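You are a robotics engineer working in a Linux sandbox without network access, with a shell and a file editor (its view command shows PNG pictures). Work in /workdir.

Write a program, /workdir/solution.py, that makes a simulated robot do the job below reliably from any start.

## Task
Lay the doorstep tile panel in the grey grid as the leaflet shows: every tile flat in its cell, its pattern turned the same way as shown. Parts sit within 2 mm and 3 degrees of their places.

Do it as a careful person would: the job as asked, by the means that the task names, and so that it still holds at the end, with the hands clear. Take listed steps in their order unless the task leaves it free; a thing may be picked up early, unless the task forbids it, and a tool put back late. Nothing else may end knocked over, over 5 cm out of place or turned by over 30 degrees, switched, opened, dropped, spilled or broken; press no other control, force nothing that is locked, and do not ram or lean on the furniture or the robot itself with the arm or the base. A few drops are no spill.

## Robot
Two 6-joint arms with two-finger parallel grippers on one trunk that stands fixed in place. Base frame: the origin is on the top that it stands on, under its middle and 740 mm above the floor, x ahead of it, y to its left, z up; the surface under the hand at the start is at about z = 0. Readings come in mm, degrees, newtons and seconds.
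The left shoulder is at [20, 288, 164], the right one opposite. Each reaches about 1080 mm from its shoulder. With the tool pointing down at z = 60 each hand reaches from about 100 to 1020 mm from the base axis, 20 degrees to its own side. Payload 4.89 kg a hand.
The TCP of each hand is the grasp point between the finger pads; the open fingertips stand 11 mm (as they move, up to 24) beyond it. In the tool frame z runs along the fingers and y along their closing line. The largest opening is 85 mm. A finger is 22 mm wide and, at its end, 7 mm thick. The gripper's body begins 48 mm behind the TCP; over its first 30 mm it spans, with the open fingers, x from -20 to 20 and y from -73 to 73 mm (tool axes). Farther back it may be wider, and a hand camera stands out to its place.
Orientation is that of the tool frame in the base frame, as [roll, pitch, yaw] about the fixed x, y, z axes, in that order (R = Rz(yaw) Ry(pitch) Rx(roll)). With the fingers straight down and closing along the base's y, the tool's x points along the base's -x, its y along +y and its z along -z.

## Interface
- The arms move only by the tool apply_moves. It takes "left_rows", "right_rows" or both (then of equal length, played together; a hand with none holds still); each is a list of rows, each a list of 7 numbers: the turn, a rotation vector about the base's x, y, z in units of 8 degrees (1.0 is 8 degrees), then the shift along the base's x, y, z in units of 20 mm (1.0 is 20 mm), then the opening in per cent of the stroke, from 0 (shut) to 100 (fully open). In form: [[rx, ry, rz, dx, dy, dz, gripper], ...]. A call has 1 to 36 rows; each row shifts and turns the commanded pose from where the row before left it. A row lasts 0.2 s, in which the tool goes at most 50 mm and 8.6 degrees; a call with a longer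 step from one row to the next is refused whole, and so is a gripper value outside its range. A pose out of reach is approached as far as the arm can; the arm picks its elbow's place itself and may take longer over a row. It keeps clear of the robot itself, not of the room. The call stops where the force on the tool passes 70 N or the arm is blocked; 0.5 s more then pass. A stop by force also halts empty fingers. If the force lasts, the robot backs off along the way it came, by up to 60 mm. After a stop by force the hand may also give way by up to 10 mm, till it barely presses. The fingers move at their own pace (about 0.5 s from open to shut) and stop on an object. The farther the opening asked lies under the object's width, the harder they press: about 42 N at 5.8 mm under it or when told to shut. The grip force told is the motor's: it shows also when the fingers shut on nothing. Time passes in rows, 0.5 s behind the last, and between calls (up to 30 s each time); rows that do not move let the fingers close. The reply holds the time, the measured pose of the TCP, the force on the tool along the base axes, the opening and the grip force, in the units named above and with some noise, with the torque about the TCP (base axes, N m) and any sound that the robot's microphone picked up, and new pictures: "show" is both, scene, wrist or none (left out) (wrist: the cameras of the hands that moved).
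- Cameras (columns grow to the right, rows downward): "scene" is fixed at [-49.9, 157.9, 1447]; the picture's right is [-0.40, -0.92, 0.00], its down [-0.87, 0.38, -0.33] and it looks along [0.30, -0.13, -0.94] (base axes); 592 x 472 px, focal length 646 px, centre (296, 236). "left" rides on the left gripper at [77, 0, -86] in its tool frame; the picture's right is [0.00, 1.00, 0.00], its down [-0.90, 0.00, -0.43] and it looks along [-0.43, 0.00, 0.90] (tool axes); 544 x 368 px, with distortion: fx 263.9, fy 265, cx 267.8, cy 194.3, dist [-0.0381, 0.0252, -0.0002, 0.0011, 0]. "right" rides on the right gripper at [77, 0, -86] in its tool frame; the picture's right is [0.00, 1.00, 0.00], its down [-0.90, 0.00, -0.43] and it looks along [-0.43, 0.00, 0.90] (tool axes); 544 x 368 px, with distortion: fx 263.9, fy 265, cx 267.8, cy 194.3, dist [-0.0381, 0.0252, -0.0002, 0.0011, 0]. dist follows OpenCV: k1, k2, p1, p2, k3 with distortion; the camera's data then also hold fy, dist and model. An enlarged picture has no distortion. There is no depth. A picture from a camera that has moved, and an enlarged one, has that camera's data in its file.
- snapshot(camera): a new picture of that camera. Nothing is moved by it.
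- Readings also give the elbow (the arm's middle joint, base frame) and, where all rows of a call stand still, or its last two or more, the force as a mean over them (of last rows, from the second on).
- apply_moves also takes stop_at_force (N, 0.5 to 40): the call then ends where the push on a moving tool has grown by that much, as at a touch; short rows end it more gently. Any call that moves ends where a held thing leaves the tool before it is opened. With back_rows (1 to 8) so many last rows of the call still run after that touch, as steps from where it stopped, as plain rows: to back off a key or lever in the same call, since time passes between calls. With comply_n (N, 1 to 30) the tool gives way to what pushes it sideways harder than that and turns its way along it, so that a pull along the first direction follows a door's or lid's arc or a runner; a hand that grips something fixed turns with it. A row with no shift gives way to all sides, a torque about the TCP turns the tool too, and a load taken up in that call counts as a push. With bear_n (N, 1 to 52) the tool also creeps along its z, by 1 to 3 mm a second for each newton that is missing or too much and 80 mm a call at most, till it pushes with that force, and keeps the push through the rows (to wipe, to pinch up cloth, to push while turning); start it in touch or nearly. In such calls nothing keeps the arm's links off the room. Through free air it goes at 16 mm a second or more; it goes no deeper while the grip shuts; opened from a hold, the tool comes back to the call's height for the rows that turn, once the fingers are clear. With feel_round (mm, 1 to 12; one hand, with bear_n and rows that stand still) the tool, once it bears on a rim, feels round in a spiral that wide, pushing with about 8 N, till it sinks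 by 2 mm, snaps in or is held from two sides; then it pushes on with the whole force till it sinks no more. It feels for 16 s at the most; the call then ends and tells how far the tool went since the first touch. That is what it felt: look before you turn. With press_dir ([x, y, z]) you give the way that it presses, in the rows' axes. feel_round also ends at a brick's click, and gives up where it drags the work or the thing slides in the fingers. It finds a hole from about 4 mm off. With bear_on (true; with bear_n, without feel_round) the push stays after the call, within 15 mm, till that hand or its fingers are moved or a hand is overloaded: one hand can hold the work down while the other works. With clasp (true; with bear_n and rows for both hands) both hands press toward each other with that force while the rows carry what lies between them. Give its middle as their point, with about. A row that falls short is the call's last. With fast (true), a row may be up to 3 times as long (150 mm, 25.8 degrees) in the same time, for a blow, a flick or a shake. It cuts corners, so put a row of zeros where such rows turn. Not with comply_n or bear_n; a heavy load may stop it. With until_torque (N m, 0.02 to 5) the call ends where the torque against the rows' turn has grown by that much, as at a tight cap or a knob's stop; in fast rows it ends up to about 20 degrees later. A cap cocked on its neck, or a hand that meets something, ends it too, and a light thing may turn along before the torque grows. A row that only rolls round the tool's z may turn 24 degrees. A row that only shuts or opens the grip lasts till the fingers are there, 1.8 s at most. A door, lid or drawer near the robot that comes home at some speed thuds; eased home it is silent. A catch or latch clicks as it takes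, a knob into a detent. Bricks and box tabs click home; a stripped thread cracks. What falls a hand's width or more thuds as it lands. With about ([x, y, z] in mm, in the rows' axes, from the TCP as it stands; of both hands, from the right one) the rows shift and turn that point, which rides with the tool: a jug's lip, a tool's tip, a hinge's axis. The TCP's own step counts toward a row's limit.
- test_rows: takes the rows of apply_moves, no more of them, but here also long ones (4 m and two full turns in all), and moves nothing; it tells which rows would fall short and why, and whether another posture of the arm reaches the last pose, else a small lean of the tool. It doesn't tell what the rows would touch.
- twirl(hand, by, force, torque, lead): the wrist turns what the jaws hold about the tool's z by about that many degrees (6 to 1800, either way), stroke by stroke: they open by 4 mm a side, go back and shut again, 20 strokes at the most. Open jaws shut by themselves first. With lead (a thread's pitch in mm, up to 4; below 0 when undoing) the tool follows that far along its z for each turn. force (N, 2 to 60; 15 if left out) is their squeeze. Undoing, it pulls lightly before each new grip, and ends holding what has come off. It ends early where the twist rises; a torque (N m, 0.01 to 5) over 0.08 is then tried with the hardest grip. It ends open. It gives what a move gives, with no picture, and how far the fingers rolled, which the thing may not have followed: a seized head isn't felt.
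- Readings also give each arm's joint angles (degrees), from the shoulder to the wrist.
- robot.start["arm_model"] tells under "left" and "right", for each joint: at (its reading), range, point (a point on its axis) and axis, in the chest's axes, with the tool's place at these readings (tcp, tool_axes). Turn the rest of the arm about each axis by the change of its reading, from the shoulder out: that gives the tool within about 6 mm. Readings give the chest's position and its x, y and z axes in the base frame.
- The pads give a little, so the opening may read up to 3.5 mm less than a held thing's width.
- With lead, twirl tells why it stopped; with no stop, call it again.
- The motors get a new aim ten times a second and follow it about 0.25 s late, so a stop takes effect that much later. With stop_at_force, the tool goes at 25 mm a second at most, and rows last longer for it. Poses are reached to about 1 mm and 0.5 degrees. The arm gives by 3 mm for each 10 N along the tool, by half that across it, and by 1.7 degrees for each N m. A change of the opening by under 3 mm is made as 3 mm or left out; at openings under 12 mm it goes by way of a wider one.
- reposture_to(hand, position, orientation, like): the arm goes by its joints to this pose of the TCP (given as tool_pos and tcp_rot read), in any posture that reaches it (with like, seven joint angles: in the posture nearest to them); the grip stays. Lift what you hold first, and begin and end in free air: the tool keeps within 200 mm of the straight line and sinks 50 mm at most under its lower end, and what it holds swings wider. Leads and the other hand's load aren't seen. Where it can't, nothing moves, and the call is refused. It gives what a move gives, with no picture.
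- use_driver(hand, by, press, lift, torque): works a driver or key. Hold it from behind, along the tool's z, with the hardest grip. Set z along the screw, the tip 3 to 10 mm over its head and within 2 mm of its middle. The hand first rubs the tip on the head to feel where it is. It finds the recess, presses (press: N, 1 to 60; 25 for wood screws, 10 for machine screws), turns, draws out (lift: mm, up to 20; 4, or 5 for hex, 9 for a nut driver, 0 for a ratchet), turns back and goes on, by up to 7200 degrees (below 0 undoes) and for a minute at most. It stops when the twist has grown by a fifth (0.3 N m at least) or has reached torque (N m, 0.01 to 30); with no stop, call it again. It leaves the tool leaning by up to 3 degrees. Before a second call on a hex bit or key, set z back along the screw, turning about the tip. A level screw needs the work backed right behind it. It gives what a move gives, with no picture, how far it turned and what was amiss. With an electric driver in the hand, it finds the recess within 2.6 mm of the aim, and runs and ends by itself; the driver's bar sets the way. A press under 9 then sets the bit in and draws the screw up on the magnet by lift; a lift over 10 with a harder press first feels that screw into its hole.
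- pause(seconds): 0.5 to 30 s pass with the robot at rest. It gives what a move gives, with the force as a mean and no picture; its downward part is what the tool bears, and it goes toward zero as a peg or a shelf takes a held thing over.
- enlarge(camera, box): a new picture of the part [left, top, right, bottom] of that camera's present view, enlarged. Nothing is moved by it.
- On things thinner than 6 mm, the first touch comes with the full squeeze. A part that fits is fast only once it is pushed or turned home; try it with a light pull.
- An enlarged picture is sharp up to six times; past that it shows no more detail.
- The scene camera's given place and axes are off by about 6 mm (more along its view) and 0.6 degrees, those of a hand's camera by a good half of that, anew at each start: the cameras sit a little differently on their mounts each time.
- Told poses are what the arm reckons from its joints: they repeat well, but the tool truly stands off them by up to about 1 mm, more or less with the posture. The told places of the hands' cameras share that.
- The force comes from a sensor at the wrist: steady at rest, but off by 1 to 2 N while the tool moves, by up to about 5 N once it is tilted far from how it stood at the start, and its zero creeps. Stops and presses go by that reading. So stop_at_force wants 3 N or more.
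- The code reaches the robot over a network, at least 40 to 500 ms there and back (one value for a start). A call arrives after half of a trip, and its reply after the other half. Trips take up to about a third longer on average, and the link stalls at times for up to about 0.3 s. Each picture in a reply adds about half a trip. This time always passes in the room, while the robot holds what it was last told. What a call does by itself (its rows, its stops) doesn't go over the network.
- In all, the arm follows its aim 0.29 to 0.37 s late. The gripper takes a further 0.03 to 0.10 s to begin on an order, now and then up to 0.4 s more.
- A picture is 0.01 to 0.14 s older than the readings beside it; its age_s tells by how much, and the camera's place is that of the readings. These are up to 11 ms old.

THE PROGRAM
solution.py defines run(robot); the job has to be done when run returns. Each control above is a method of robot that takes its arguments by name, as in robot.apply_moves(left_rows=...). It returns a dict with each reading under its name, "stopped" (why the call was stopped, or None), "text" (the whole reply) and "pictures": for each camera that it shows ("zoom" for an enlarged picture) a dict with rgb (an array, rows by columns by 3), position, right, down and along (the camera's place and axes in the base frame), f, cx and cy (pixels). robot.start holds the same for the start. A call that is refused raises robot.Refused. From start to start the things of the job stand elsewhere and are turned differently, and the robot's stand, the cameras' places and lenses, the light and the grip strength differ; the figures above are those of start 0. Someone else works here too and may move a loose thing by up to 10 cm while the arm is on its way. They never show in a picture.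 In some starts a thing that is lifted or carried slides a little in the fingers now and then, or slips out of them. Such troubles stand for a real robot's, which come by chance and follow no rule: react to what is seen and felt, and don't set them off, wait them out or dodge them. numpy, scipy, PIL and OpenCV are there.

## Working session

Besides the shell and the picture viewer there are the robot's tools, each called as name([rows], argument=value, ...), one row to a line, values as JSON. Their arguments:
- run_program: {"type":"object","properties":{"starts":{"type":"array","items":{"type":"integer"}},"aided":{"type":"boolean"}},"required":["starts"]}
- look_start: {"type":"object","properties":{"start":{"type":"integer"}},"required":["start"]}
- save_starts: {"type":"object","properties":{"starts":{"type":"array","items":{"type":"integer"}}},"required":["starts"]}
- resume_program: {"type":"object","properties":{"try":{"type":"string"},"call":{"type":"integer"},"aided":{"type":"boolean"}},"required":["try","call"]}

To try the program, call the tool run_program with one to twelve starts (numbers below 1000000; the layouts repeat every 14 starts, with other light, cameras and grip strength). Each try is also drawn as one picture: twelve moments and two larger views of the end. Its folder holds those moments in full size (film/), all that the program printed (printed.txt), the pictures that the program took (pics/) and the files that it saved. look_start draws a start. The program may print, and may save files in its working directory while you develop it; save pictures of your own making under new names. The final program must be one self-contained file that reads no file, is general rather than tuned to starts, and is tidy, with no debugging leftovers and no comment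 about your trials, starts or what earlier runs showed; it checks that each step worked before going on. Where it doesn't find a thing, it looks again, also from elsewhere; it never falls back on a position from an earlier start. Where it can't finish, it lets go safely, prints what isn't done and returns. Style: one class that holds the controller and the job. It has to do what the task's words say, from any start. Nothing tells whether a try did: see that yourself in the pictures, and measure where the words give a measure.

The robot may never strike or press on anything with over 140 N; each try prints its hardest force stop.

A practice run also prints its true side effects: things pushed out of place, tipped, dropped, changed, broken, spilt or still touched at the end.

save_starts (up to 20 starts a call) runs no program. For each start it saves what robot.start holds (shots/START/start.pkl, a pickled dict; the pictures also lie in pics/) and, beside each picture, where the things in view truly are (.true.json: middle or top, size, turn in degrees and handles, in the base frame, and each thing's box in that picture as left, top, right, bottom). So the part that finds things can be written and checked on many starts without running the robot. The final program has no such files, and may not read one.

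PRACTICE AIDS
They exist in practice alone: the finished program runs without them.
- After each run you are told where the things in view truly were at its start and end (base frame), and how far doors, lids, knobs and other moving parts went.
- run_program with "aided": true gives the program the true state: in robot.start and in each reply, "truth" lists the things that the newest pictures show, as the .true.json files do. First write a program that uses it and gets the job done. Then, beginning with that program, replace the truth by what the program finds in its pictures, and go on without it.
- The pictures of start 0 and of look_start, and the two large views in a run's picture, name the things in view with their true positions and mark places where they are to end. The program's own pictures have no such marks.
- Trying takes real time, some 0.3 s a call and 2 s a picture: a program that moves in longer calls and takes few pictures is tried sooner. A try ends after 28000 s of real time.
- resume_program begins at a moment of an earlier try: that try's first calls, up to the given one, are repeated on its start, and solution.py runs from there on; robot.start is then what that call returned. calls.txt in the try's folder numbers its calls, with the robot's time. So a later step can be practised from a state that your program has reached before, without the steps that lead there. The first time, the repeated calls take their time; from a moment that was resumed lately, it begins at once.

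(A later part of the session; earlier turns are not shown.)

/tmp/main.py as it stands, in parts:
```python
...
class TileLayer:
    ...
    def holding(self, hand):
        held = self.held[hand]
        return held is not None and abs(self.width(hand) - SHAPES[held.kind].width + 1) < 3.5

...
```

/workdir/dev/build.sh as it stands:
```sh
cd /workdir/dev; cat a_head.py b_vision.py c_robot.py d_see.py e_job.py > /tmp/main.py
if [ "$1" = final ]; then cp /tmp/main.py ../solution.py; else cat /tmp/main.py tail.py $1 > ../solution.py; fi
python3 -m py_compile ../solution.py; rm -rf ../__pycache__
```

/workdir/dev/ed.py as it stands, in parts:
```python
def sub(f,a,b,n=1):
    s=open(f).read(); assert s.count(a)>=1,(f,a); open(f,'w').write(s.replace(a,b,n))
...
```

```bash
cd /workdir/dev; cat d_see.py; cat tail.py
```

```text
    # ------------------------------------------------------------ finding
    def evidence(self, view):
        if view.hand not in self.wood:
            table = level_points(WORK_AREA, 0, 10)
            self.wood[view.hand] = np.median(sample(view, tints(view.image), table)[visible(view, table)], 0)
        return colour_evidence(view.image, self.wood[view.hand])

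    def off_grid(self, points):
        """How far points lie outside the grid and its lugs."""
        points = place(np.linalg.inv(self.site), points)
        return -np.maximum(signed_depth(GRID.faces, points), signed_depth(GRID_LUGS, points))

    def relief(self, points, margin, without=None):
        """The height of the highest thing that lies within a margin of each point."""
        heights = RIB_TOP * (self.off_grid(points) < margin)
        for tile in self.loose + self.laid:
            if tile is not without:
                heights = np.maximum(heights, tile.pose[2, 3] * (depth_in(tile, points) > -margin))
        return heights

    def scan(self, view, kinds, height, area=WORK_AREA, pixel=2.0):
        """Sightings, the best first, of these kinds of things with tops about at that height."""
        points = level_points(area, height, pixel)
        eye = view.camera[:3, 3]
        seen = np.linalg.norm(points[..., :2] - eye[:2], axis=-1) < 1.5 * (eye[2] - height)
        seen &= ((points[..., :2] >= WORK_AREA[0]) & (points[..., :2] <= WORK_AREA[1])).all(-1)
        seen[seen] = visible(SimpleNamespace(**{**vars(view), "tiles": []}), points[seen])
        if not seen.any():
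            return []
        maps = {colour: sample(view, image, points) * seen for colour, image in self.evidence(view).items()}
        if self.site is not None:
            on_grid = self.off_grid(points) < 4
            maps["black"] *= ~on_grid | (height > TABLE_TILE_TOP)
            maps["ground"] = np.where(on_grid, seen, maps["ground"])
        matches = []
        for kind in kinds:
            if kind == "triangle" and height > TABLE_TILE_TOP:  # its gloss can look as grey as the grid
                found = outline_matches(kind, sample(view, view.image, points), seen, pixel)
            else:
                found = best_matches(kind, maps, pixel)
            matches += [(kind, *match) for match in found]
        matches.sort(key=lambda match: -match[1])
        return [tile_at(kind, pose(*points[row, column], yaw)) for kind, _, row, column, yaw in matches]

    def best_fit(self, view, kind, guesses, spread):
        """The best fit of a tile's edges from these guesses."""
        if kind == "triangle":  # its dark walls can make it look shifted or turned
            back = guesses[0][:3, 3] - view.camera[:3, 3]
            shifts = np.eye(4), pose(*back[:2] / back[2] * -4)
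            turns = [pose(0, -4.3) @ pose(yaw=yaw) @ pose(0, 4.3) for yaw in (0, 135, -135)]
            guesses = [shift @ guess @ turn for turn in turns for shift in shifts for guess in guesses]
        fits = []
        for guess in guesses:
            fits.append(fit_shape([view], SHAPES[kind], guess, spread, (5, 3.5, 2.5, 1.5, 1), feet=True))
            if fits[-1].support > 0.92 and fits[-1].shown > 0.5:
                break
        return max(fits, key=lambda fit: fit.support * (fit.shown > 0.5))

    def triangulate(self, view, kind, guesses):
        """The pose of a tile that lies anyhow, from this view and one from a little aside; or None."""
        first = self.best_fit(view, kind, guesses, ANYHOW)
        across = view.tool[:2, 1] * 50
        if first.support < 0.7 or first.shown < 0.5 \
                or not any(self.go(view.hand, pose(*side * across, 5) @ view.tool) for side in (1, -1)):
            return None
        other = self.look_closely(view.hand, kind, first.pose, 30)
        second = self.best_fit(other, kind, [first.pose, *guesses], ANYHOW)
        second = nearest_turn(second.pose, first.pose, SHAPES[kind].period)
        fit = fit_shape([view, other], SHAPES[kind], first.pose, ANYHOW, (2, 2, 1.5, 1),
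                        feet=True, hints=[first.pose, second])
        return fit.pose if fit.support > 0.75 else None

    def impossible(self, tile):
        """Whether a tile would sink into the table, the grid or a tile that is more surely there."""
        rim = SHAPES[tile.kind].points
        under = place(tile.pose, np.r_[rim, rim / 2] - (0, 0, THICKNESS))
        floor = CELL_FLOOR * (self.off_grid(under) < -4)
        coloured = [other for other in self.loose if other.kind != "triangle"]
        for other in self.laid + coloured * (tile.kind == "triangle"):
            floor = np.maximum(floor, other.pose[2, 3] * (depth_in(other, under) > 3))
        return (floor - under[:, 2]).max() > 4.5

    def is_laid(self, view, tile):
        """Whether what the view shows is just one of the laid tiles."""
        return any(alike(seen_at(other.pose[2, 3], view, tile), other, 6, 12) for other in self.laid)

    def examine(self, hand, guess):
        """Measures the tile that should lie there and notes it; gives None if none is seen."""
        kind, shape, frame = guess.kind, SHAPES[guess.kind], None
        self.loose = [tile for tile in self.loose if tile is not guess]
        view = self.look_closely(hand, kind, guess.pose, 25)
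        sightings = self.scan(view, [kind], guess.pose[2, 3], around(guess.pose, shape.radius + 45), 1.2)
        starts = [tile.pose for tile in sightings if distance(tile.pose, guess.pose) < shape.radius + 10]
        starts = starts[:2] + [guess.pose]
        if on_table(guess):
            fit = self.best_fit(view, kind, starts, ON_TABLE)
            if fit.support > 0.8 and fit.shown > 0.5:
                frame = fit.pose
        if frame is None and self.last_seen is not None:
            frame = self.triangulate(view, kind, starts)
        if frame is None:
            return None
        tile = tile_at(kind, nearest_turn(frame, guess.pose, shape.period))
        if on_table(tile):
            tile = seen_at(THICKNESS, view, tile)
        if self.impossible(tile) or self.is_laid(view, tile):
            return None
        self.loose = [other for other in self.loose if not collide(tile, other)] + [tile]
        return tile

    def survey(self, hand, spot, reach, kinds, chance=0.0):
        """Looks around a spot and examines each new thing that looks like one of these tiles."""
        if not self.peer(hand, (*spot[:2], 0), reach, 0.44 * reach, chance):
            return
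        view = self.look(hand)
        sightings = self.scan(view, kinds, THICKNESS)
        if self.last_seen is not None:  # a tile may have come to lie on something
            area = around(pose(*spot[:2]), 0.5 * reach)
            sightings += self.scan(view, kinds, RIB_TOP + THICKNESS, area, reach / 220)
        for sighting in sightings:
            known = self.is_laid(view, sighting) or any(alike(sighting, tile, 15, 20) for tile in self.loose)
            if not known and self.missing(sighting.kind) > -2:
                self.examine(hand, sighting)

    def missing(self, kind):
        """How many tiles of a kind are neither laid nor known to lie somewhere."""
        return sum(other == kind for other, _ in PANEL) - sum(tile.kind == kind for tile in self.loose + self.laid)

    def search(self, kinds):
        """Looks for missing tiles, first where one was last seen, then everywhere."""
        tours = [((x, side * y), 450) for x, y in SURVEY_SPOTS for side in (1, -1)]
        if self.last_seen is not None:
            near = [(self.last_seen, reach) for reach in (240, 300, 240, 300)]
            tours = near + tours + [(self.site[:3, 3], 280)] * 3
        for number, (spot, reach) in enumerate(tours):
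            kinds = [kind for kind in kinds if self.missing(kind) > 0]
            if not kinds:
                break
            hands = sorted(self.grid, key=lambda hand: -SIDE[hand] * spot[1])
            either = reach < 450 and abs(spot[1]) < 250
            self.survey(hands[number % len(hands) if either else 0], spot, reach, kinds, 0.25 * (number > 0))

    def find_leaflet(self, view):
        """Locates the leaflet's lower edge by its white margin against the wood around it."""
        across, up = LEAFLET_WIDTH / 2 - 4, np.linspace(10, 200, 12)
        margin = np.r_[[(4, y, 0) for y in np.linspace(-across, across, 24)],
                       [(x, side * across, 0) for x in up for side in (1, -1)]]
        outward = np.r_[[(-1, 0, 0)] * 24, [(0, side, 0) for _ in up for side in (1, -1)]]
        lean = pose(pitch=LEAFLET_LEAN - 90)
        marks = place(lean, [margin, margin + 12 * outward])
        white = cv2.GaussianBlur(self.evidence(view)["white"], (0, 0), 1)

        def best_of(xs, ys, yaws):
            shifts, found = np.array(list(itertools.product(xs, ys, [0]))), []
            for yaw in yaws:
                inside, outside = shifts[:, None] + place(pose(yaw=yaw), marks)[:, None]
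                score = (sample(view, white, inside) - sample(view, white, outside, 1.0)).clip(0).mean(1)
                found.append((score.max(), *shifts[score.argmax(), :2], yaw))
            return max(found)

        _, x, y, yaw = best_of(np.arange(380, 720, 5), np.arange(-300, 300, 7), np.arange(-16, 17, 2))
        score, x, y, yaw = best_of(x + np.arange(-8, 9), y + np.arange(-12, 13), yaw + np.arange(-2, 2.1, 0.5))
        if score > 0.6:
            self.leaflet = pose(x, y, 0, yaw) @ lean
        return score > 0.6

    def find_grid(self, hand, spot):
        if self.peer(hand, (*spot, 0), 450, 200):
            for sighting in self.scan(self.look(hand), ["grid"], RIB_TOP - 3, pixel=4.0)[:1]:
                self.site = raised(sighting.pose, 3)
        return self.site is not None

    def calibrate(self, hand, reach):
        """Measures the grid, and how the camera sits on the hand, from several sides."""
        views, hints = [], []
        self.park(OTHER[hand])
        for yaw, lean in ((0, 0), (90, 10), (0, 30), (-90, 10), (45, -10), (-45, -10), (135, 20)):
            tool = self.aimed(hand, self.site[:3, 3], reach, SIDE[hand] * yaw, lean)
            if len(views) < 4 and self.go(hand, tool):
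                view = self.look(hand)
                for sighting in self.scan(view, ["grid"], RIB_TOP - 3, around(self.site, 200), 3.0)[:1]:
                    views.append(view)
                    hints.append(raised(nearest_turn(sighting.pose, self.site, 180), 3))
        if len(views) < 3:
            return False
        rough = fit_shape(views, GRID, self.site, (20, 20, 2, 3, 0.1, 0.1), (4, 4, 2.5, 1.5),
                          mount_spread=MOUNT_SPREAD, hints=hints)
        crest = self.feel_frame(hand, rough.pose) if rough.support > 0.6 else None
        if crest is None:
            return False
        fine = fit_shape(views, GRID, raised(rough.pose, crest - rough.pose[2, 3]),
                         (2, 2, 0.01, 1, 0.05, 0.05), (2, 1.2, 1), mount_spread=MOUNT_SPREAD)
        if fine.support > 0.6:
            self.site = self.grid[hand] = fine.pose
            self.mount_error[hand] = rough.mount @ fine.mount
        return fine.support > 0.6

    def feel_frame(self, hand, grid):
        """The height of the grid's frame, felt with the fingertips on one of its long bars."""
        for side, yaw in itertools.product((1, -1), (90, -90)):
            touch = grid @ tool_pose(0, side * 83, finger_reach(STROKE), yaw)
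            if self.clearance(hand, touch, STROKE)[0] > 0 and self.go(hand, raised(touch, 25)):
                height = self.touch_down(hand, touch)
                self.slide(hand, raised(self.tool(hand), 40))
                if height is not None and abs(height - grid[2, 3]) < 4:
                    return height
        return None

    def sight_grid(self, hand):
        """The grid as seen from here, which is free of the errors of arm and camera mount."""
        view, held = self.look(hand), self.held[hand]
        if held is not None:
            view.tiles.append(tile_at(held.kind, view.tool @ held.in_hand))
        fit = fit_shape([view], panel_shape(self.laid), self.grid[hand], GRID_NEARBY, (3, 2, 1.2, 1))
        return fit.pose if fit.support > 0.6 else self.grid[hand]

# ======================= development tail =======================
import pickle as _pk, time as _tm, traceback as _tb
np.set_printoptions(precision=2,suppress=True,linewidth=200)
_LOG=open('log.txt','w');_FITS=[];_T=[None];_depth=[0];_N=[0]
def _say(*a):
    print('%4d %6.1f'%(_N[0],_T[0].reading['time_s']),' '*_depth[0],*a,file=_LOG,flush=True)
def _fmt(x):
    if isinstance(x,np.ndarray) and x.shape==(4,4):
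        return str(coordinates(x@FINGERS_DOWN if x[2,2]<0 else x))
    if isinstance(x,SimpleNamespace):
        if hasattr(x,'image'): return 'view'
        return '{'+' '.join(f'{k}={_fmt(v)}' for k,v in vars(x).items() if k not in('balls','mount'))+'}'
    if isinstance(x,(float,np.floating)): return '%.2f'%x
    if isinstance(x,np.ndarray) and x.size>8: return str(x[-1])
    if isinstance(x,(list,tuple)): return '['+', '.join(_fmt(v) for v in x[:4])+']'
    if callable(x): return ''
    return str(x)
def _wrap(name):
    f=getattr(TileLayer,name,None)
    if f is None: return
    def g(self,*a,**k):
        _say(name,*[_fmt(x) for x in a]);_depth[0]+=1;t=_tm.time()
        try: r=f(self,*a,**k)
        finally: _depth[0]-=1
        h=[x for x in a if isinstance(x,str) and x in SIDE] or [x.hand for x in a if hasattr(x,'hand')]
        _say('=',name,_fmt(r),*([_fmt(self.tool(h[0])),'w',self.width(h[0]),self.reading[h[0]+'_force']] if h else []),'(%.0fs)'%(_tm.time()-t))
        return r
    setattr(TileLayer,name,g)
for _n in 'prepare calibrate find_leaflet find_grid feel_frame survey lay pick examine touch_down settle measure_held insert bed_in press_home mend rub stage drag let_go put_down check_panel sight_grid'.split(): _wrap(_n)
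_go=TileLayer.go
def _go2(self,hand,goal):
    r=_go(self,hand,goal)
    if not r:_say('GO FAILED',hand,_fmt(goal),_fmt(self.tool(hand)),self.reading['stopped'],self.clearance(hand,goal,self.opening[hand]))
    return r
TileLayer.go=_go2
_fit=fit_shape
def fit_shape(views,shape,start,spread,*a,**k):
    r=_fit(views,shape,start,spread,*a,**k);kind=([n for n in SHAPES if SHAPES[n] is shape]+['grid'])[0]
    _say('fit',kind,'#%d'%len(_FITS),'sup %.2f shown %.2f'%(r.support,r.shown),_fmt(r.pose),'d',coordinates(np.linalg.inv(start)@r.pose))
    _FITS.append(([v.n for v in views],kind,start,r.pose,r.support,[v.camera for v in views]));return r
_VIEWS=[];_look=TileLayer.look
def _look2(self,hand,box=None):
    v=_look(self,hand,box);v.n=len(_VIEWS);_VIEWS.append(SimpleNamespace(**{**vars(v),'image':cv2.imencode('.png',v.image.astype(np.uint8))[1],'tiles':v.tiles,'truth':self.robot.last.get('truth')}));_say('look v%d'%v.n);return v
TileLayer.look=_look2
class _W:
    def __init__(s,r): s.r=r;s.start=r.start;s.Refused=r.Refused;s.last={}
    def __getattr__(s,n):
        def g(**k):
            r=getattr(s.r,n)(**k);_N[0]+=1;s.last=r
            if n=='test_rows' and 'fall short' in r['text']:_say('TEST',r['text'][:200])
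            if n=='apply_moves' and r['stopped'] and ('stop_at_force' not in k or 'changed by as much' not in r['stopped']):_say('STOP',r['stopped'][:200])
            return r
        return g
def run(robot):
    t=TileLayer(_W(robot));_T[0]=t
    try: _main(t)
    except Exception: _say(_tb.format_exc());raise
    finally:
        _pk.dump((_VIEWS,_FITS,{k:v for k,v in vars(t).items() if k!='robot'}),open('out.pkl','wb'))
def _main(t):
    t.run();_say('TRUTH',[(x['name'][:7],x['centre'],x['yaw']) for x in t.robot.last.get('truth') or []])
```

```bash
cd /workdir/dev; cat e_job.py
```

```text
    # ----------------------------------------------------------- planning
    def grasp_pose(self, tile, grip, lean):
        """The tool pose whose open fingertips straddle a tile down to its underside."""
        opening = SHAPES[tile.kind].width + FINGER_ROOM
        tool = tool_pose(0, 0, 0, grip, lean) @ pose(np.sign(lean) * 6, 0, 5 - finger_reach(opening))
        return tile.pose @ raised(tool, -THICKNESS - fingertip_height(tool, opening))

    def hindrance(self, tile, tool):
        """How far above that pose the things around a tile would stop the open fingers."""
        opening = SHAPES[tile.kind].width + FINGER_ROOM
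        sides = np.outer((1, -1), opening / 2 + np.array([0, 9])).ravel()
        heights = finger_reach(opening) - np.arange(0, 30, 6)
        points = place(tool, list(itertools.product((-11, 0, 11), sides, heights)))
        return max((self.relief(points, 1.5, tile) - points[:, 2]).max(), 0)

    def room(self, hand, tools, opening):
        """The clearance of these poses once the other hand is parked."""
        return self.clearance(hand, tools, opening, self.parking(OTHER[hand]))

    def safe(self, hand, tools, opening):
        return self.room(hand, tools, opening) > 0

    def seat_poses(self, hand, kind, cell, in_hand, margin=0):
        """The safe tool poses that put a tile, held in that way, into a cell."""
        seats = same_looks(self.grid[hand] @ cell, SHAPES[kind].period)
        tools = np.array(seats) @ np.linalg.inv(in_hand)
        return list(tools[self.room(hand, tools, SHAPES[kind].width + FINGER_ROOM) > margin])

    def plan_grasp(self, tile, cell, hand, grip, lean):
        """One way to grasp a tile, or None. A direct one serves to lay it, the others to move it."""
        tool = self.grasp_pose(tile, grip, lean)
        room = self.room(hand, [tool, raised(tool, 25), tool @ pose(z=-LOOK_BACK)],
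                         SHAPES[tile.kind].width + FINGER_ROOM).min()
        hindrance = self.hindrance(tile, tool) if room > 0 else np.inf
        if hindrance > (2.5 if on_table(tile) else THICKNESS - 3):
            return None
        seats = []
        if lean == 0 and on_table(tile) and (hand, grip, lean) not in self.shunned:
            seats = self.seat_poses(hand, tile.kind, cell, np.linalg.inv(tool) @ tile.pose, 15)[:1]
        stops = [self.unwound(hand, stop) for stop in [self.tool(hand), tool, *seats]]
        ways = np.abs(np.diff(stops, axis=0)).sum(0)
        effort = ways[:2].sum() + 2 * ways[3] + 400 * LEANS.index(lean) + 200 * hindrance + 50 * max(10 - room, 0)
        effort += (0 if seats else 2000) + (0 if self.parked(OTHER[hand]) else 500)
        return SimpleNamespace(hand=hand, way=(hand, grip, lean), tool=tool, room=room,
                               direct=bool(seats), effort=effort)

    def plan_grasps(self, tile, cell, leans=LEANS):
        ways = itertools.product(self.grid, SHAPES[tile.kind].grips, leans)
        return filter(None, (self.plan_grasp(tile, cell, *way) for way in ways))

    def press_pose(self, point, yaw, lean=0):
        """The tool pose that sets the lowest part of the shut fingertips on a point."""
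        return tool_pose(*point, yaw, lean) @ pose(np.sign(lean) * FINGER_WIDTH / 2, 0, -finger_reach(0))

    def free_shifts(self, tile):
        """The shifts along which a tile can slide to open table, the shortest first."""
        rim, shifts = place(tile.pose, SHAPES[tile.kind].points), []
        stands = np.array([self.base[hand][:2] for hand in SIDE] + [(0, 0)])

        def from_stands(points):
            return np.linalg.norm(points[:, None, :2] - stands, axis=-1).min()

        for heading in range(0, 360, 15):
            for length in range(8, 200, 8):
                shift = pose(yaw=heading)[:3, 0] * length
                if self.relief(rim + shift, 1, tile).any() or from_stands(rim + shift) < min(from_stands(rim), 90):
                    break
                if length % DRAG_STROKE == 0 and not self.relief(rim + shift, 5, tile).any():
                    shifts.append(shift)
        return sorted(shifts, key=np.linalg.norm)

    def plan_drags(self, tile, cell):
        """Ways (hand, tool pose on the tile, shift) to drag a tile to where it can be grasped."""
        middle = place(tile.pose, SHAPES[tile.kind].corners.mean(0))
        presses = []
        for lean, yaw, hand in itertools.product((*LEANS, 60), range(0, 360, 15), self.grid):
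            press = self.press_pose(middle, yaw, lean)
            press[:2, 3] -= press[:2, 2] * SHAPES[tile.kind].width / 4  # toward the near edge
            room = self.room(hand, [press, raised(press, 25), press @ pose(z=-LOOK_BACK)], 30).min()
            if room > 0:
                presses.append((abs(lean) / 20 - min(room, 15) + 2 * self.random.random(), hand, press))
        presses.sort(key=lambda option: option[0])
        others = self.loose
        for shift in self.free_shifts(tile) if presses else []:
            self.loose = [other for other in others if other is not tile]
            useful = all(any(self.plan_grasps(tile_at(tile.kind, pose(*part * shift) @ tile.pose), cell))
                         for part in (1, 0.7))
            self.loose = others
            for _, hand, press in presses if useful else []:
                if self.safe(hand, straight(press, pose(*shift) @ press, 15), 30).all():
                    yield hand, press, shift

    # ----------------------------------------------------------- handling
    def touch_down(self, hand, goal, beyond=4.0):
        """Lowers the tool, at the end slowly, till it touches; gives the fingertips' height."""
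        slow = raised(goal, 4)
        poses = [*straight(self.tool(hand), slow, 5), *straight(slow, raised(goal, -beyond), 1)]
        if self.play(hand, poses, stop_at_force=TOUCH_FORCE):
            return None
        return fingertip_height(self.tool(hand), self.width(hand))

    def settle(self, hand, goal, good):
        """The arm lands a little differently each time: bobs up and down till it lands well."""
        for attempt in range(25):
            tool = self.tool(hand)
            turned_well, placed_well = good(tool, 1 + attempt / 12)
            if turned_well and placed_well:
                return
            aim, lifted = tool.copy(), raised(tool, 2)
            aim[:3, 3] += 0.7 * (goal - tool)[:3, 3]
            if not turned_well:
                aim[:3, :3] = goal[:3, :3]
                lifted = lifted @ pose(yaw=0.7 * (-1) ** attempt, pitch=0.5)
            if not self.play(hand, [lifted, *straight(raised(aim, 2), aim, 0.7)]):
                return

    def withdraw(self, hand):
        """Draws the fingers back to where the camera sees what they have left."""
        tool = raised(self.tool(hand), 20)
        self.play(hand, [*straight(self.tool(hand), tool, 7), *straight(tool, tool @ pose(z=20 - LOOK_BACK), 25)])

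    def holding(self, hand):
        held = self.held[hand]
        return held is not None and abs(self.width(hand) - SHAPES[held.kind].width + 1) < 3.5

    def let_go(self, hand):
        """Opens the fingers and draws them back; gives the tile's pose as it was left."""
        held, self.held[hand] = self.held[hand], None
        left = self.tool(hand) @ held.in_hand
        self.last_seen = left[:3, 3]
        self.set_opening(hand, SHAPES[held.kind].width + 8)
        self.withdraw(hand)
        return left

    def put_down(self, hand):
        """Lowers the held tile onto whatever is under it and lets it go."""
        if self.holding(hand):
            height = (self.tool(hand) @ self.held[hand].in_hand)[2, 3] - THICKNESS
            self.touch_down(hand, raised(self.tool(hand), -height))
        return self.let_go(hand)

    def approach(self, hand, tile, tool):
        """Brings the hand near a tile and measures that anew; gives None if either fails."""
        self.park(OTHER[hand])
        descent = [raised(tool, height) for height in (25, 4, -3)]
        if not (self.go(hand, tool @ pose(z=-LOOK_BACK)) and self.in_reach(hand, descent)):
            return None
        found = self.examine(hand, tile)
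        if found is None:
            self.last_seen = tile.pose[:3, 3]
        return found

    def pick(self, tile, cell, plan):
        """Takes a tile up; gives the plan as it was carried out, or None if the hand is empty."""
        hand, shape, expected = plan.hand, SHAPES[tile.kind], plan.tool
        self.opening[hand] = shape.width + FINGER_ROOM
        tile = self.approach(hand, tile, plan.tool)
        plan = tile and self.plan_grasp(tile, cell, *plan.way)
        if not plan or not close(plan.tool, expected, 20, 20):
            return None
        self.slide(hand, raised(plan.tool, 25), rest=0)
        touched = self.touch_down(hand, plan.tool, 4 if on_table(tile) else 0) is not None
        short = self.tool(hand)[2, 3] - plan.tool[2, 3]
        if (not touched or abs(short) > 4) if on_table(tile) else short > THICKNESS - 2:
            self.withdraw(hand)
            return None
        frame = raised(tile.pose, short) if on_table(tile) else tile.pose
        growth = fingertip_height(plan.tool, self.width(hand)) - fingertip_height(plan.tool, shape.width)
        tool = raised(plan.tool, short + growth + (THICKNESS - SHALLOW_GRIP if plan.direct else 1.2))
        self.slide(hand, tool)
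        self.settle(hand, tool, lambda now, slack: (True, abs(now[2, 3] - tool[2, 3]) < 0.3 * slack))
        self.set_opening(hand, shape.width - SQUEEZE)
        in_hand = np.linalg.inv(self.tool(hand)) @ frame
        balls = np.c_[place(in_hand, spine(tile.kind, 7)), np.full(7, 0.7 * shape.width)]
        self.held[hand] = SimpleNamespace(kind=tile.kind, in_hand=in_hand, balls=balls)
        self.loose = [other for other in self.loose if other is not tile]
        if self.holding(hand):
            lowest = place(frame, shape.corners)[:, 2].min() - THICKNESS
            self.slide(hand, raised(self.tool(hand), max(carry_height(tile.kind) - lowest, 15)), 7)
        if not self.holding(hand):
            self.let_go(hand)
            return None
        return plan

    def stage(self, hand, cell):
        """Sets the held tile down on open table, where it can be taken up for laying."""
        held = self.held[hand]
        now = self.tool(hand) @ held.in_hand
        level = pose(z=THICKNESS, yaw=coordinates(now)[3])
        spots = level_points([(130, -500), (470, 500)], 0, 20).reshape(-1, 3)
        spots = spots[(self.relief(spots, 30) == 0) & (np.hypot(*(spots - now[:3, 3]).T[:2]) > 35)]
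        options = [(np.linalg.norm(spot - now[:3, 3]) + abs(turn), pose(*spot, turn) @ level)
                   for spot in spots for turn in (0, 45, -45, 90, -90)]
        refusals = 0
        for _, frame in sorted(options, key=lambda option: option[0]):
            tile, tool = tile_at(held.kind, frame), frame @ np.linalg.inv(held.in_hand)
            if (self.relief(place(frame, SHAPES[held.kind].points), 22).any()
                    or not self.safe(hand, [tool, raised(tool, 25), tool @ pose(z=-LOOK_BACK)], STROKE).all()
                    or not any(plan.direct and plan.room > 10 for plan in self.plan_grasps(tile, cell, [0]))):
                continue
            refusals += 1
            if self.go(hand, raised(tool, carry_height(held.kind))) or refusals == 5 or not self.holding(hand):
                break
        if self.holding(hand):
            self.loose.append(tile_at(held.kind, self.put_down(hand)))
        else:
            self.let_go(hand)

    def rub(self, hand, press, shifts, force, unless_under=0.0):
        """Feels for a tile with the shut fingertips and, pressed on it, slides through the shifts.

        Gives the last height of the fingertips, or None if they met nothing.
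        """
        opening, self.opening[hand], height = self.opening[hand], 0.0, None
        if self.go(hand, raised(press, 25)):
            self.set_opening(hand, 0)
            height = self.touch_down(hand, press, fingertip_height(press, 0) - THICKNESS + 3)
            if height is not None and height > unless_under:
                start = self.tool(hand)
                self.play(hand, [start] * 5 + [pose(*shift) @ start for shift in shifts],
                          bear_n=force, press_dir=[0, 0, -1])
                height = fingertip_height(self.tool(hand), 0)
            self.withdraw(hand)
        self.set_opening(hand, opening)
        return height

    def drag(self, tile, cell):
        """Drags a tile that the fingers can't get around one stroke toward where they can."""
        for hand, press, shift in itertools.islice(self.plan_drags(tile, cell), 4):
            self.opening[hand] = 30.0
            found = self.approach(hand, tile, press)
            if found and distance(found.pose, tile.pose) < 6:
                shift = shift * DRAG_STROKE / np.linalg.norm(shift)
                self.rub(hand, press, np.outer(np.linspace(0, 1, 10), shift), DRAG_FORCE)
                self.loose = [other for other in self.loose if other is not found]
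                self.last_seen = found.pose[:3, 3] + shift
                self.examine(hand, tile_at(tile.kind, pose(*shift) @ found.pose))
            if not any(other is tile for other in self.loose):
                return

    # ------------------------------------------------------------- laying
    def measure_held(self, hand):
        """Measures how the tile sits in the fingers; tells whether it could."""
        held = self.held[hand]
        expected = self.tool(hand) @ held.in_hand
        view = self.look_closely(hand, held.kind, expected, 8)
        fit = fit_shape([view], SHAPES[held.kind], expected, IN_HAND, (3, 2, 1.2, 1), feet=True)
        if fit.support > 0.75:
            held.in_hand = np.linalg.inv(view.tool) @ fit.pose
        return fit.support > 0.75

    def insert(self, hand, cell):
        """Lowers the held tile into the mouth of its cell; tells whether it got there."""
        held = self.held[hand]
        over, mouth = carry_height(held.kind) - CELL_FLOOR, RIB_HEIGHT + 2.5
        tools = self.by_turn(hand, self.seat_poses(hand, held.kind, cell, held.in_hand))
        if not any(self.holding(hand) and self.go(hand, raised(tool, over)) for tool in tools):
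            return False
        for height in (over, mouth):
            if not self.holding(hand):
                return False
            seat = self.sight_grid(hand) @ cell
            clear = self.measure_held(hand)
            seat = nearest_turn(seat, self.tool(hand) @ held.in_hand, SHAPES[held.kind].period)
            tool = seat @ np.linalg.inv(held.in_hand)
            clear = clear and self.safe(hand, tool, self.opening[hand])[0]
            if clear and height == over:
                clear = (self.slide(hand, raised(tool, THICKNESS + 4))
                         and self.slide(hand, raised(tool, mouth), 2, stop_at_force=TOUCH_FORCE))
            if not clear:
                self.slide(hand, raised(self.tool(hand), over - mouth), 7)
                return False

        def good(now, slack):
            shifts = corner_shifts(held.kind, now @ held.in_hand, seat)
            mean = shifts.mean(0)
            return np.abs(shifts - mean).max() < 0.25 * slack, np.hypot(*mean[:2]) < 0.3 * slack

        self.settle(hand, raised(tool, mouth), good)
        if self.holding(hand):
            depth = self.tool(hand)[2, 3] - tool[2, 3] + 1
            self.slide(hand, raised(self.tool(hand), -depth), 0.5, stop_at_force=TOUCH_FORCE)
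        return True

    def inspect(self, hand, kind, seat):
        """A close view of a cell, and how well it shows its tile lying flat there (0 to 1)."""
        view = self.look_closely(hand, kind, seat, 12)
        view.tiles = []
        fit = fit_shape([view], SHAPES[kind], seat, IN_SEAT, (2, 1.2, 1))
        return view, fit.support * (fit.shown > 0.5 and aside(kind, fit.pose, seat) < 1.6)

    def press_home(self, hand, kind, frame, seat, radius, by_an_end=False):
        """Presses on a tile and, if it stands too high, rubs it toward its seat and round in circles.

        Tells whether its middle is then as low as a seated tile's; gives None if the cell holds no tile.
        """
        points = spine(kind, 3) + SHAPES[kind].corners.mean(0) / 2
        misses = (place(seat, points) - place(frame, points)) * (1, 1, 0)
        askew = by_an_end and np.linalg.norm(misses[0] - misses[2]) > 1.5
        spot = np.linalg.norm(misses, axis=1).argmax() if askew else 1
        presses = np.array([self.press_pose(place(frame, points[spot]), yaw) for yaw in range(0, 360, 45)])
        presses = self.by_turn(hand, presses[self.safe(hand, presses, 30)])
        circles = np.c_[np.tile(disc(0, 0, radius)[::6], (2, 1)), np.zeros(16)]
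        shifts = np.r_[np.outer(np.linspace(0, 1, 6), misses[spot]), misses[spot] + circles, [misses[spot]]]
        low, high = self.grid[hand][2, 3] + SEATED + np.array(FELT_FLAT)
        height = self.rub(hand, presses[0], shifts, RUB_FORCE, high) if presses else None
        if height is None or not low < height < low + THICKNESS:
            return None
        return height < high and not askew

    def bed_in(self, hand, kind, cell):
        """Beds a tile in its cell; tells whether it is both felt and seen to lie right."""
        felt_flat = False
        for attempt, radius in enumerate(RUB_CIRCLES):
            seat = self.sight_grid(hand) @ cell
            view, likeness = self.inspect(hand, kind, seat)
            if felt_flat and likeness > 0.6:
                return True
            frame = None if likeness > 0.9 else self.triangulate(view, kind, [raised(seat, 3)])
            frame = seat if frame is None else nearest_turn(frame, seat, SHAPES[kind].period)
            if aside(kind, frame, seat) > 12:
                frame = seat
            felt_flat = self.press_home(hand, kind, frame, seat, radius, attempt % 2 == 1)
            if felt_flat is None:
                break
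            if felt_flat and (likeness > 0.9 or kind == "triangle"):  # it fits its cell in one way only
                return True
        return False

    # ------------------------------------------------------------ the job
    def prepare(self):
        """Finds leaflet, grid and tiles and calibrates the cameras; tells whether work can begin."""
        for hand in SIDE:
            self.rise(hand)
        for hand in SIDE:
            self.park(hand)
        for hand, y, lean in (("left", 0, -5), ("right", -80, 5), ("left", 80, 5), ("right", 0, -5)):
            self.park(OTHER[hand])
            if self.go(hand, self.aimed(hand, np.array([540.0, y, 40]), 480, 0, lean)):
                if self.find_leaflet(self.look(hand)):
                    break
        if not any(self.find_grid(hand, (x, side * y)) for x, y in SURVEY_SPOTS for hand, side in SIDE.items()):
            return False
        for hand, side in SIDE.items():
            if any(self.calibrate(hand, reach) for reach in (240, 280, 220)):
                for x, y in SURVEY_SPOTS:
                    self.survey(hand, (x, side * y), 450, TILES)
        if self.grid:
            self.search(TILES)
        return bool(self.grid)

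    def choose(self, kind, cell, tried):
        """The loose tile and the plan that promise most; a plan of None means to drag it."""
        options = []
        for tile in self.loose:
            if tile.kind == kind:
                for plan in [*self.plan_grasps(tile, cell), None]:
                    way = plan and plan.way
                    failures = sum(way == other and distance(tile.pose, frame) < 20 for other, frame in tried)
                    effort = (plan.effort if plan else 7000) + 2500 * failures - (0 if on_table(tile) else 8000)
                    options.append((effort, tile, plan))
        return min(options, key=lambda option: option[0])[1:] if options else (None, None)

    def lay(self, kind, cell):
        """Gets a tile of that kind into a cell; tells whether it was found to lie right there."""
        tried, self.shunned, searched_in_vain = [], [], False
        for _ in range(ATTEMPTS):
            if not searched_in_vain:
                self.search([kind])
                searched_in_vain = self.missing(kind) > 0
            tile, plan = self.choose(kind, cell, tried)
            if tile is None or len(self.shunned) == 3:
                break
            tried.append((plan and plan.way, tile.pose))
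            if len(tried) == 1 and alike(tile, tile_at(kind, self.site @ cell), 8, 15):
                self.loose = [other for other in self.loose if other is not tile]
                if self.mend(min(self.grid, key=self.parked), kind, cell):
                    return True
            elif plan is None:
                self.drag(tile, cell)
            elif plan := self.pick(tile, cell, plan):
                hand = plan.hand
                if not (plan.direct and self.insert(hand, cell)) and self.holding(hand):
                    if plan.direct:
                        self.shunned.append(plan.way)
                    self.stage(hand, cell)
                elif distance(self.let_go(hand), self.site @ cell) < 30 and self.bed_in(hand, kind, cell):
                    return True
        return False

    def mend(self, hand, kind, cell):
        """Goes to a tile that lies about in its cell and beds it in; tells whether that worked."""
        self.last_seen = (self.site @ cell)[:3, 3]
        return self.peer(hand, self.last_seen, 190, SHAPES[kind].radius) and self.bed_in(hand, kind, cell)

    def check_panel(self):
        """Looks at every laid tile once more, feels the doubtful ones and strikes off the wrong ones."""
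        hand = min(self.grid, key=self.parked)
        self.peer(hand, self.site[:3, 3], 270, 130)
        grid = self.sight_grid(hand)
        doubtful = [tile for tile in self.laid
                    if tile.kind == "triangle" or self.inspect(hand, tile.kind, grid @ tile.cell)[1] < 0.8]
        for tile in doubtful:
            seat = grid @ tile.cell
            felt_flat = tile.kind == "triangle" and self.press_home(hand, tile.kind, seat, seat, RUB_CIRCLES[0])
            if not (felt_flat or self.mend(hand, tile.kind, tile.cell)):
                self.laid = [other for other in self.laid if other is not tile]

    def open_cells(self):
        return [(kind, cell) for kind, cell in PANEL if not any(tile.cell is cell for tile in self.laid)]

    def work(self):
        """Fills the cells in the leaflet's order, then checks them and mends what is amiss."""
        if not self.prepare():
            print("The grid could not be found and measured.")
            return
        most, fruitless = 0, 0
        while self.open_cells() and fruitless < FRUITLESS_ROUNDS:
            for kind, cell in self.open_cells():
                if not self.lay(kind, cell):
                    break
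                self.laid.append(SimpleNamespace(kind=kind, pose=self.site @ cell, cell=cell))
            self.check_panel()
            fruitless += len(self.laid) <= most
            most = max(most, len(self.laid))

    def clear_hands(self):
        for hand in SIDE:
            if self.held[hand] is not None:
                self.put_down(hand)
        for hand in SIDE:
            if not self.park(hand):
                self.rise(hand)

    def run(self):
        for stage in (self.work, self.clear_hands):
            try:
                stage()
            except self.robot.Refused as refusal:
                print("The robot refused a call:", refusal)
        if self.open_cells():
            print("Not laid:", ", ".join(kind for kind, _ in self.open_cells()))


def run(robot):
    TileLayer(robot).run()
```

```bash
cd /workdir/dev; cat s.py; ls ../runs | tail -12; head -20 ../runs/019_start44/calls.txt; grep -h "STOP" ../runs/019_start*/log.txt | cut -c13-200 | sed 's/^ *//' | sort | uniq -c | sort -rn | head; python3 s.py 019_start44 019_start45 019_start47 019_start51 019_start53 019_start55
```

```text
import sys,re,glob
for run in sys.argv[1:]:
    L=open(glob.glob(f'/workdir/runs/{run}*/log.txt')[0]).read().splitlines();out=[];cur=None
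    for l in L:
        w=l.split()
        if len(w)<3 or not w[0].isdigit():continue
        if w[2]=='lay': cur=[w[3][:3],int(w[0]),'']
        if w[2] in("rub","pick","stage"): lastrub=w[2]=="rub"
        if cur:
            if w[2]=='STRESS': cur[2]+='D'
            if w[2]=='STOP': cur[2]+='!' if 'left the tool' in l else 'S'
            if w[2]=='pick': cur[2]+='p'
            if w[2]=='press_home': cur[2]+='r'
            if w[2:4]==['=','touch_down'] and cur[2][-1:]=='r' and w[4]!='None' and float(w[4])>19 and lastrub: cur[2]+='^'
            if w[2]=='stage': cur[2]+='s'
            if w[2]=='survey': cur[2]+='v'
            if w[2]=='drag': cur[2]+='g'
            if w[2]=='TEST': cur[2]+='T'
            if w[2:5]==['=','bed_in','False']: cur[2]+='B'
            if w[2:5]==['=','pick','None']: cur[2]+='0'
            if w[2:5]==['=','insert','False']: cur[2]+='I'
            if w[2:4]==['=','lay']: out.append(f"{cur[0]}@{cur[1]}:"+re.sub(r'(.)\1{3,}',lambda m:m.group(1)+str(len(m.group(0))),cur[2])[:60]+('' if w[4]=='True' else ' FAIL'));cur=None
        elif w[2]=='check_panel': out.append(f'check@{w[0]}')
        elif w[2]=='mend': out.append('m')
        elif w[2:5]==['=','bed_in','False']: out.append('B')
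    print(run,' '.join(o for o in out if not re.fullmatch(r'...@\d+:(pr|pspr)',o)))
018_start49
018_start50
018_start52
019_start42
019_start43
019_start44
019_start45
019_start47
019_start51
019_start53
019_start54
019_start55
1 1.9 s apply_moves
2 3.5 s apply_moves
3 3.6 s test_rows
4 7.8 s apply_moves
5 7.9 s test_rows
6 10.3 s apply_moves
7 10.4 s test_rows
8 14.4 s apply_moves
9 14.5 s snapshot
10 15.7 s test_rows
11 17.6 s apply_moves
12 17.7 s snapshot
13 18.4 s test_rows
14 20.9 s apply_moves
15 21.1 s snapshot
16 21.8 s test_rows
17 25.3 s apply_moves
18 25.4 s snapshot
19 26.1 s test_rows
20 29.6 s apply_moves
      4 STOP stopped in row 5 (left hand): the held thing left the tool; the commanded pose is now the measured one
      2 STOP stopped in row 5 (right hand): the held thing left the tool; the commanded pose is now the measured one
      2 STOP stopped in row 11 (right hand): the held thing left the tool; the commanded pose is now the measured one
      1 STOP stopped in row 9 (left hand): the held thing left the tool; the commanded pose is now the measured one
      1 STOP stopped in row 6 (right hand): the held thing left the tool; the commanded pose is now the measured one
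      1 STOP stopped in row 6 (left hand): the held thing left the tool; the commanded pose is now the measured one
      1 STOP stopped in row 4 (right hand): the held thing left the tool; the commanded pose is now the measured one
      1 STOP stopped in row 16 (left hand): the held thing left the tool; the commanded pose is now the measured one
      1 STOP stopped in row 10 (right hand): the held thing left the tool; the commanded pose is now the measured one
019_start44 fan@529:p!Ivpr fan@610:psp!0vpr check@668
019_start45 gre@335:gggpspr red@417:p!Ivp!Ir^r^r^r^Bvpspr red@556:gpspr saw@649:ggpspr check@870
019_start47 tri@210:gpr flo@252:p!0vpr gre@329:p0p0vp!0vpr saw@478:p!Ivpr fan@580:p!Ivpr fan@659:p!Ivpr check@762 m
019_start51 gre@336:p!Ivpspr red@429:gpspr fan@589:p!Ivpspr check@753
019_start53 saw@391:p!IrBvpspr saw@471:ps!vpr check@677 m
019_start55 tri@216:gpr saw@473:psp!Ivgpr check@693
```

```bash
cd /workdir; cat start0/pics/000_scene.json | head -40; python3 -m pyflakes solution.py 2>&1 | head; awk 'length>120' /tmp/main.py | wc -l; awk '{ if (length>m) m=length } END {print m}' /tmp/main.py; du -sh runs; df -h /workdir | tail -1
```

```text
{"position": [-49.9, 157.9, 1447.0], "right": [-0.4001, -0.9165, 0.0], "down": [-0.8659, 0.378, -0.3277], "along": [0.3004, -0.1311, -0.9448], "f": 645.9, "cx": 296.0, "cy": 236.0, "age_s": 0.024}
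python3.13: No module named pyflakes
0
115
7.0G	runs
/dev/vda        252G  8.7G   73G  11% /
```

```bash
cd /workdir/dev; cat ed.py; cat > /tmp/unused.py <<'E'
import ast,re,collections
src=open('/tmp/main.py').read();t=ast.parse(src)
defs=[]
for n in t.body:
    if isinstance(n,(ast.FunctionDef,ast.ClassDef)): defs.append(n.name)
    if isinstance(n,ast.ClassDef): defs+=[m.name for m in n.body if isinstance(m,ast.FunctionDef)]
    if isinstance(n,ast.Assign):
        for x in ast.walk(n.targets[0]):
            if isinstance(x,ast.Name): defs.append(x.id)
uses=collections.Counter()
for x in ast.walk(t):
    if isinstance(x,ast.Name) and isinstance(x.ctx,ast.Load): uses[x.id]+=1
    if isinstance(x,ast.Attribute) and isinstance(x.ctx,ast.Load): uses[x.attr]+=1
print('unused',[d for d in defs if not uses[d]])
for f in ast.walk(t):
    if isinstance(f,ast.FunctionDef):
        st={x.id for x in ast.walk(f) if isinstance(x,ast.Name) and isinstance(x.ctx,ast.Store)}|{a.arg for a in f.args.args}
        ld={x.id for x in ast.walk(f) if isinstance(x,ast.Name) and isinstance(x.ctx,ast.Load)}
        if st-ld-{'_'}: print(f.name,st-ld-{'_'})
kw=set()
for x in ast.walk(t):
    if isinstance(x,ast.Call) and getattr(x.func,'id','')=='SimpleNamespace': kw|={k.arg for k in x.keywords if k.arg}
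at={x.attr for x in ast.walk(t) if isinstance(x,ast.Attribute) and isinstance(x.ctx,ast.Load)}
print('fields never read',kw-at)
E
python3 /tmp/unused.py
```

```text
def sub(f,a,b,n=1):
    s=open(f).read(); assert s.count(a)>=1,(f,a); open(f,'w').write(s.replace(a,b,n))
def between(f,a,b,new):
    s=open(f).read(); i=s.index(a); j=s.index(b,i); open(f,'w').write(s[:i]+new+s[j:])
h,b,c,d,e='a_head.py','b_vision.py','c_robot.py','d_see.py','e_job.py'
unused ['__init__']
best_fit {'self'}
grasp_pose {'self'}
press_pose {'self'}
fields never read set()
```

```bash
cd /workdir/dev; python3 - <<'E'
exec(open('ed.py').read())
sub(e,'''        held, self.held[hand] = self.held[hand], None
        left =''','''        if not self.holding(hand):
            print(f"Lost hold of a tile ({self.held[hand].kind}).")
        held, self.held[hand] = self.held[hand], None
        left =''')
E
sh build.sh
```

```text
(no output)
```

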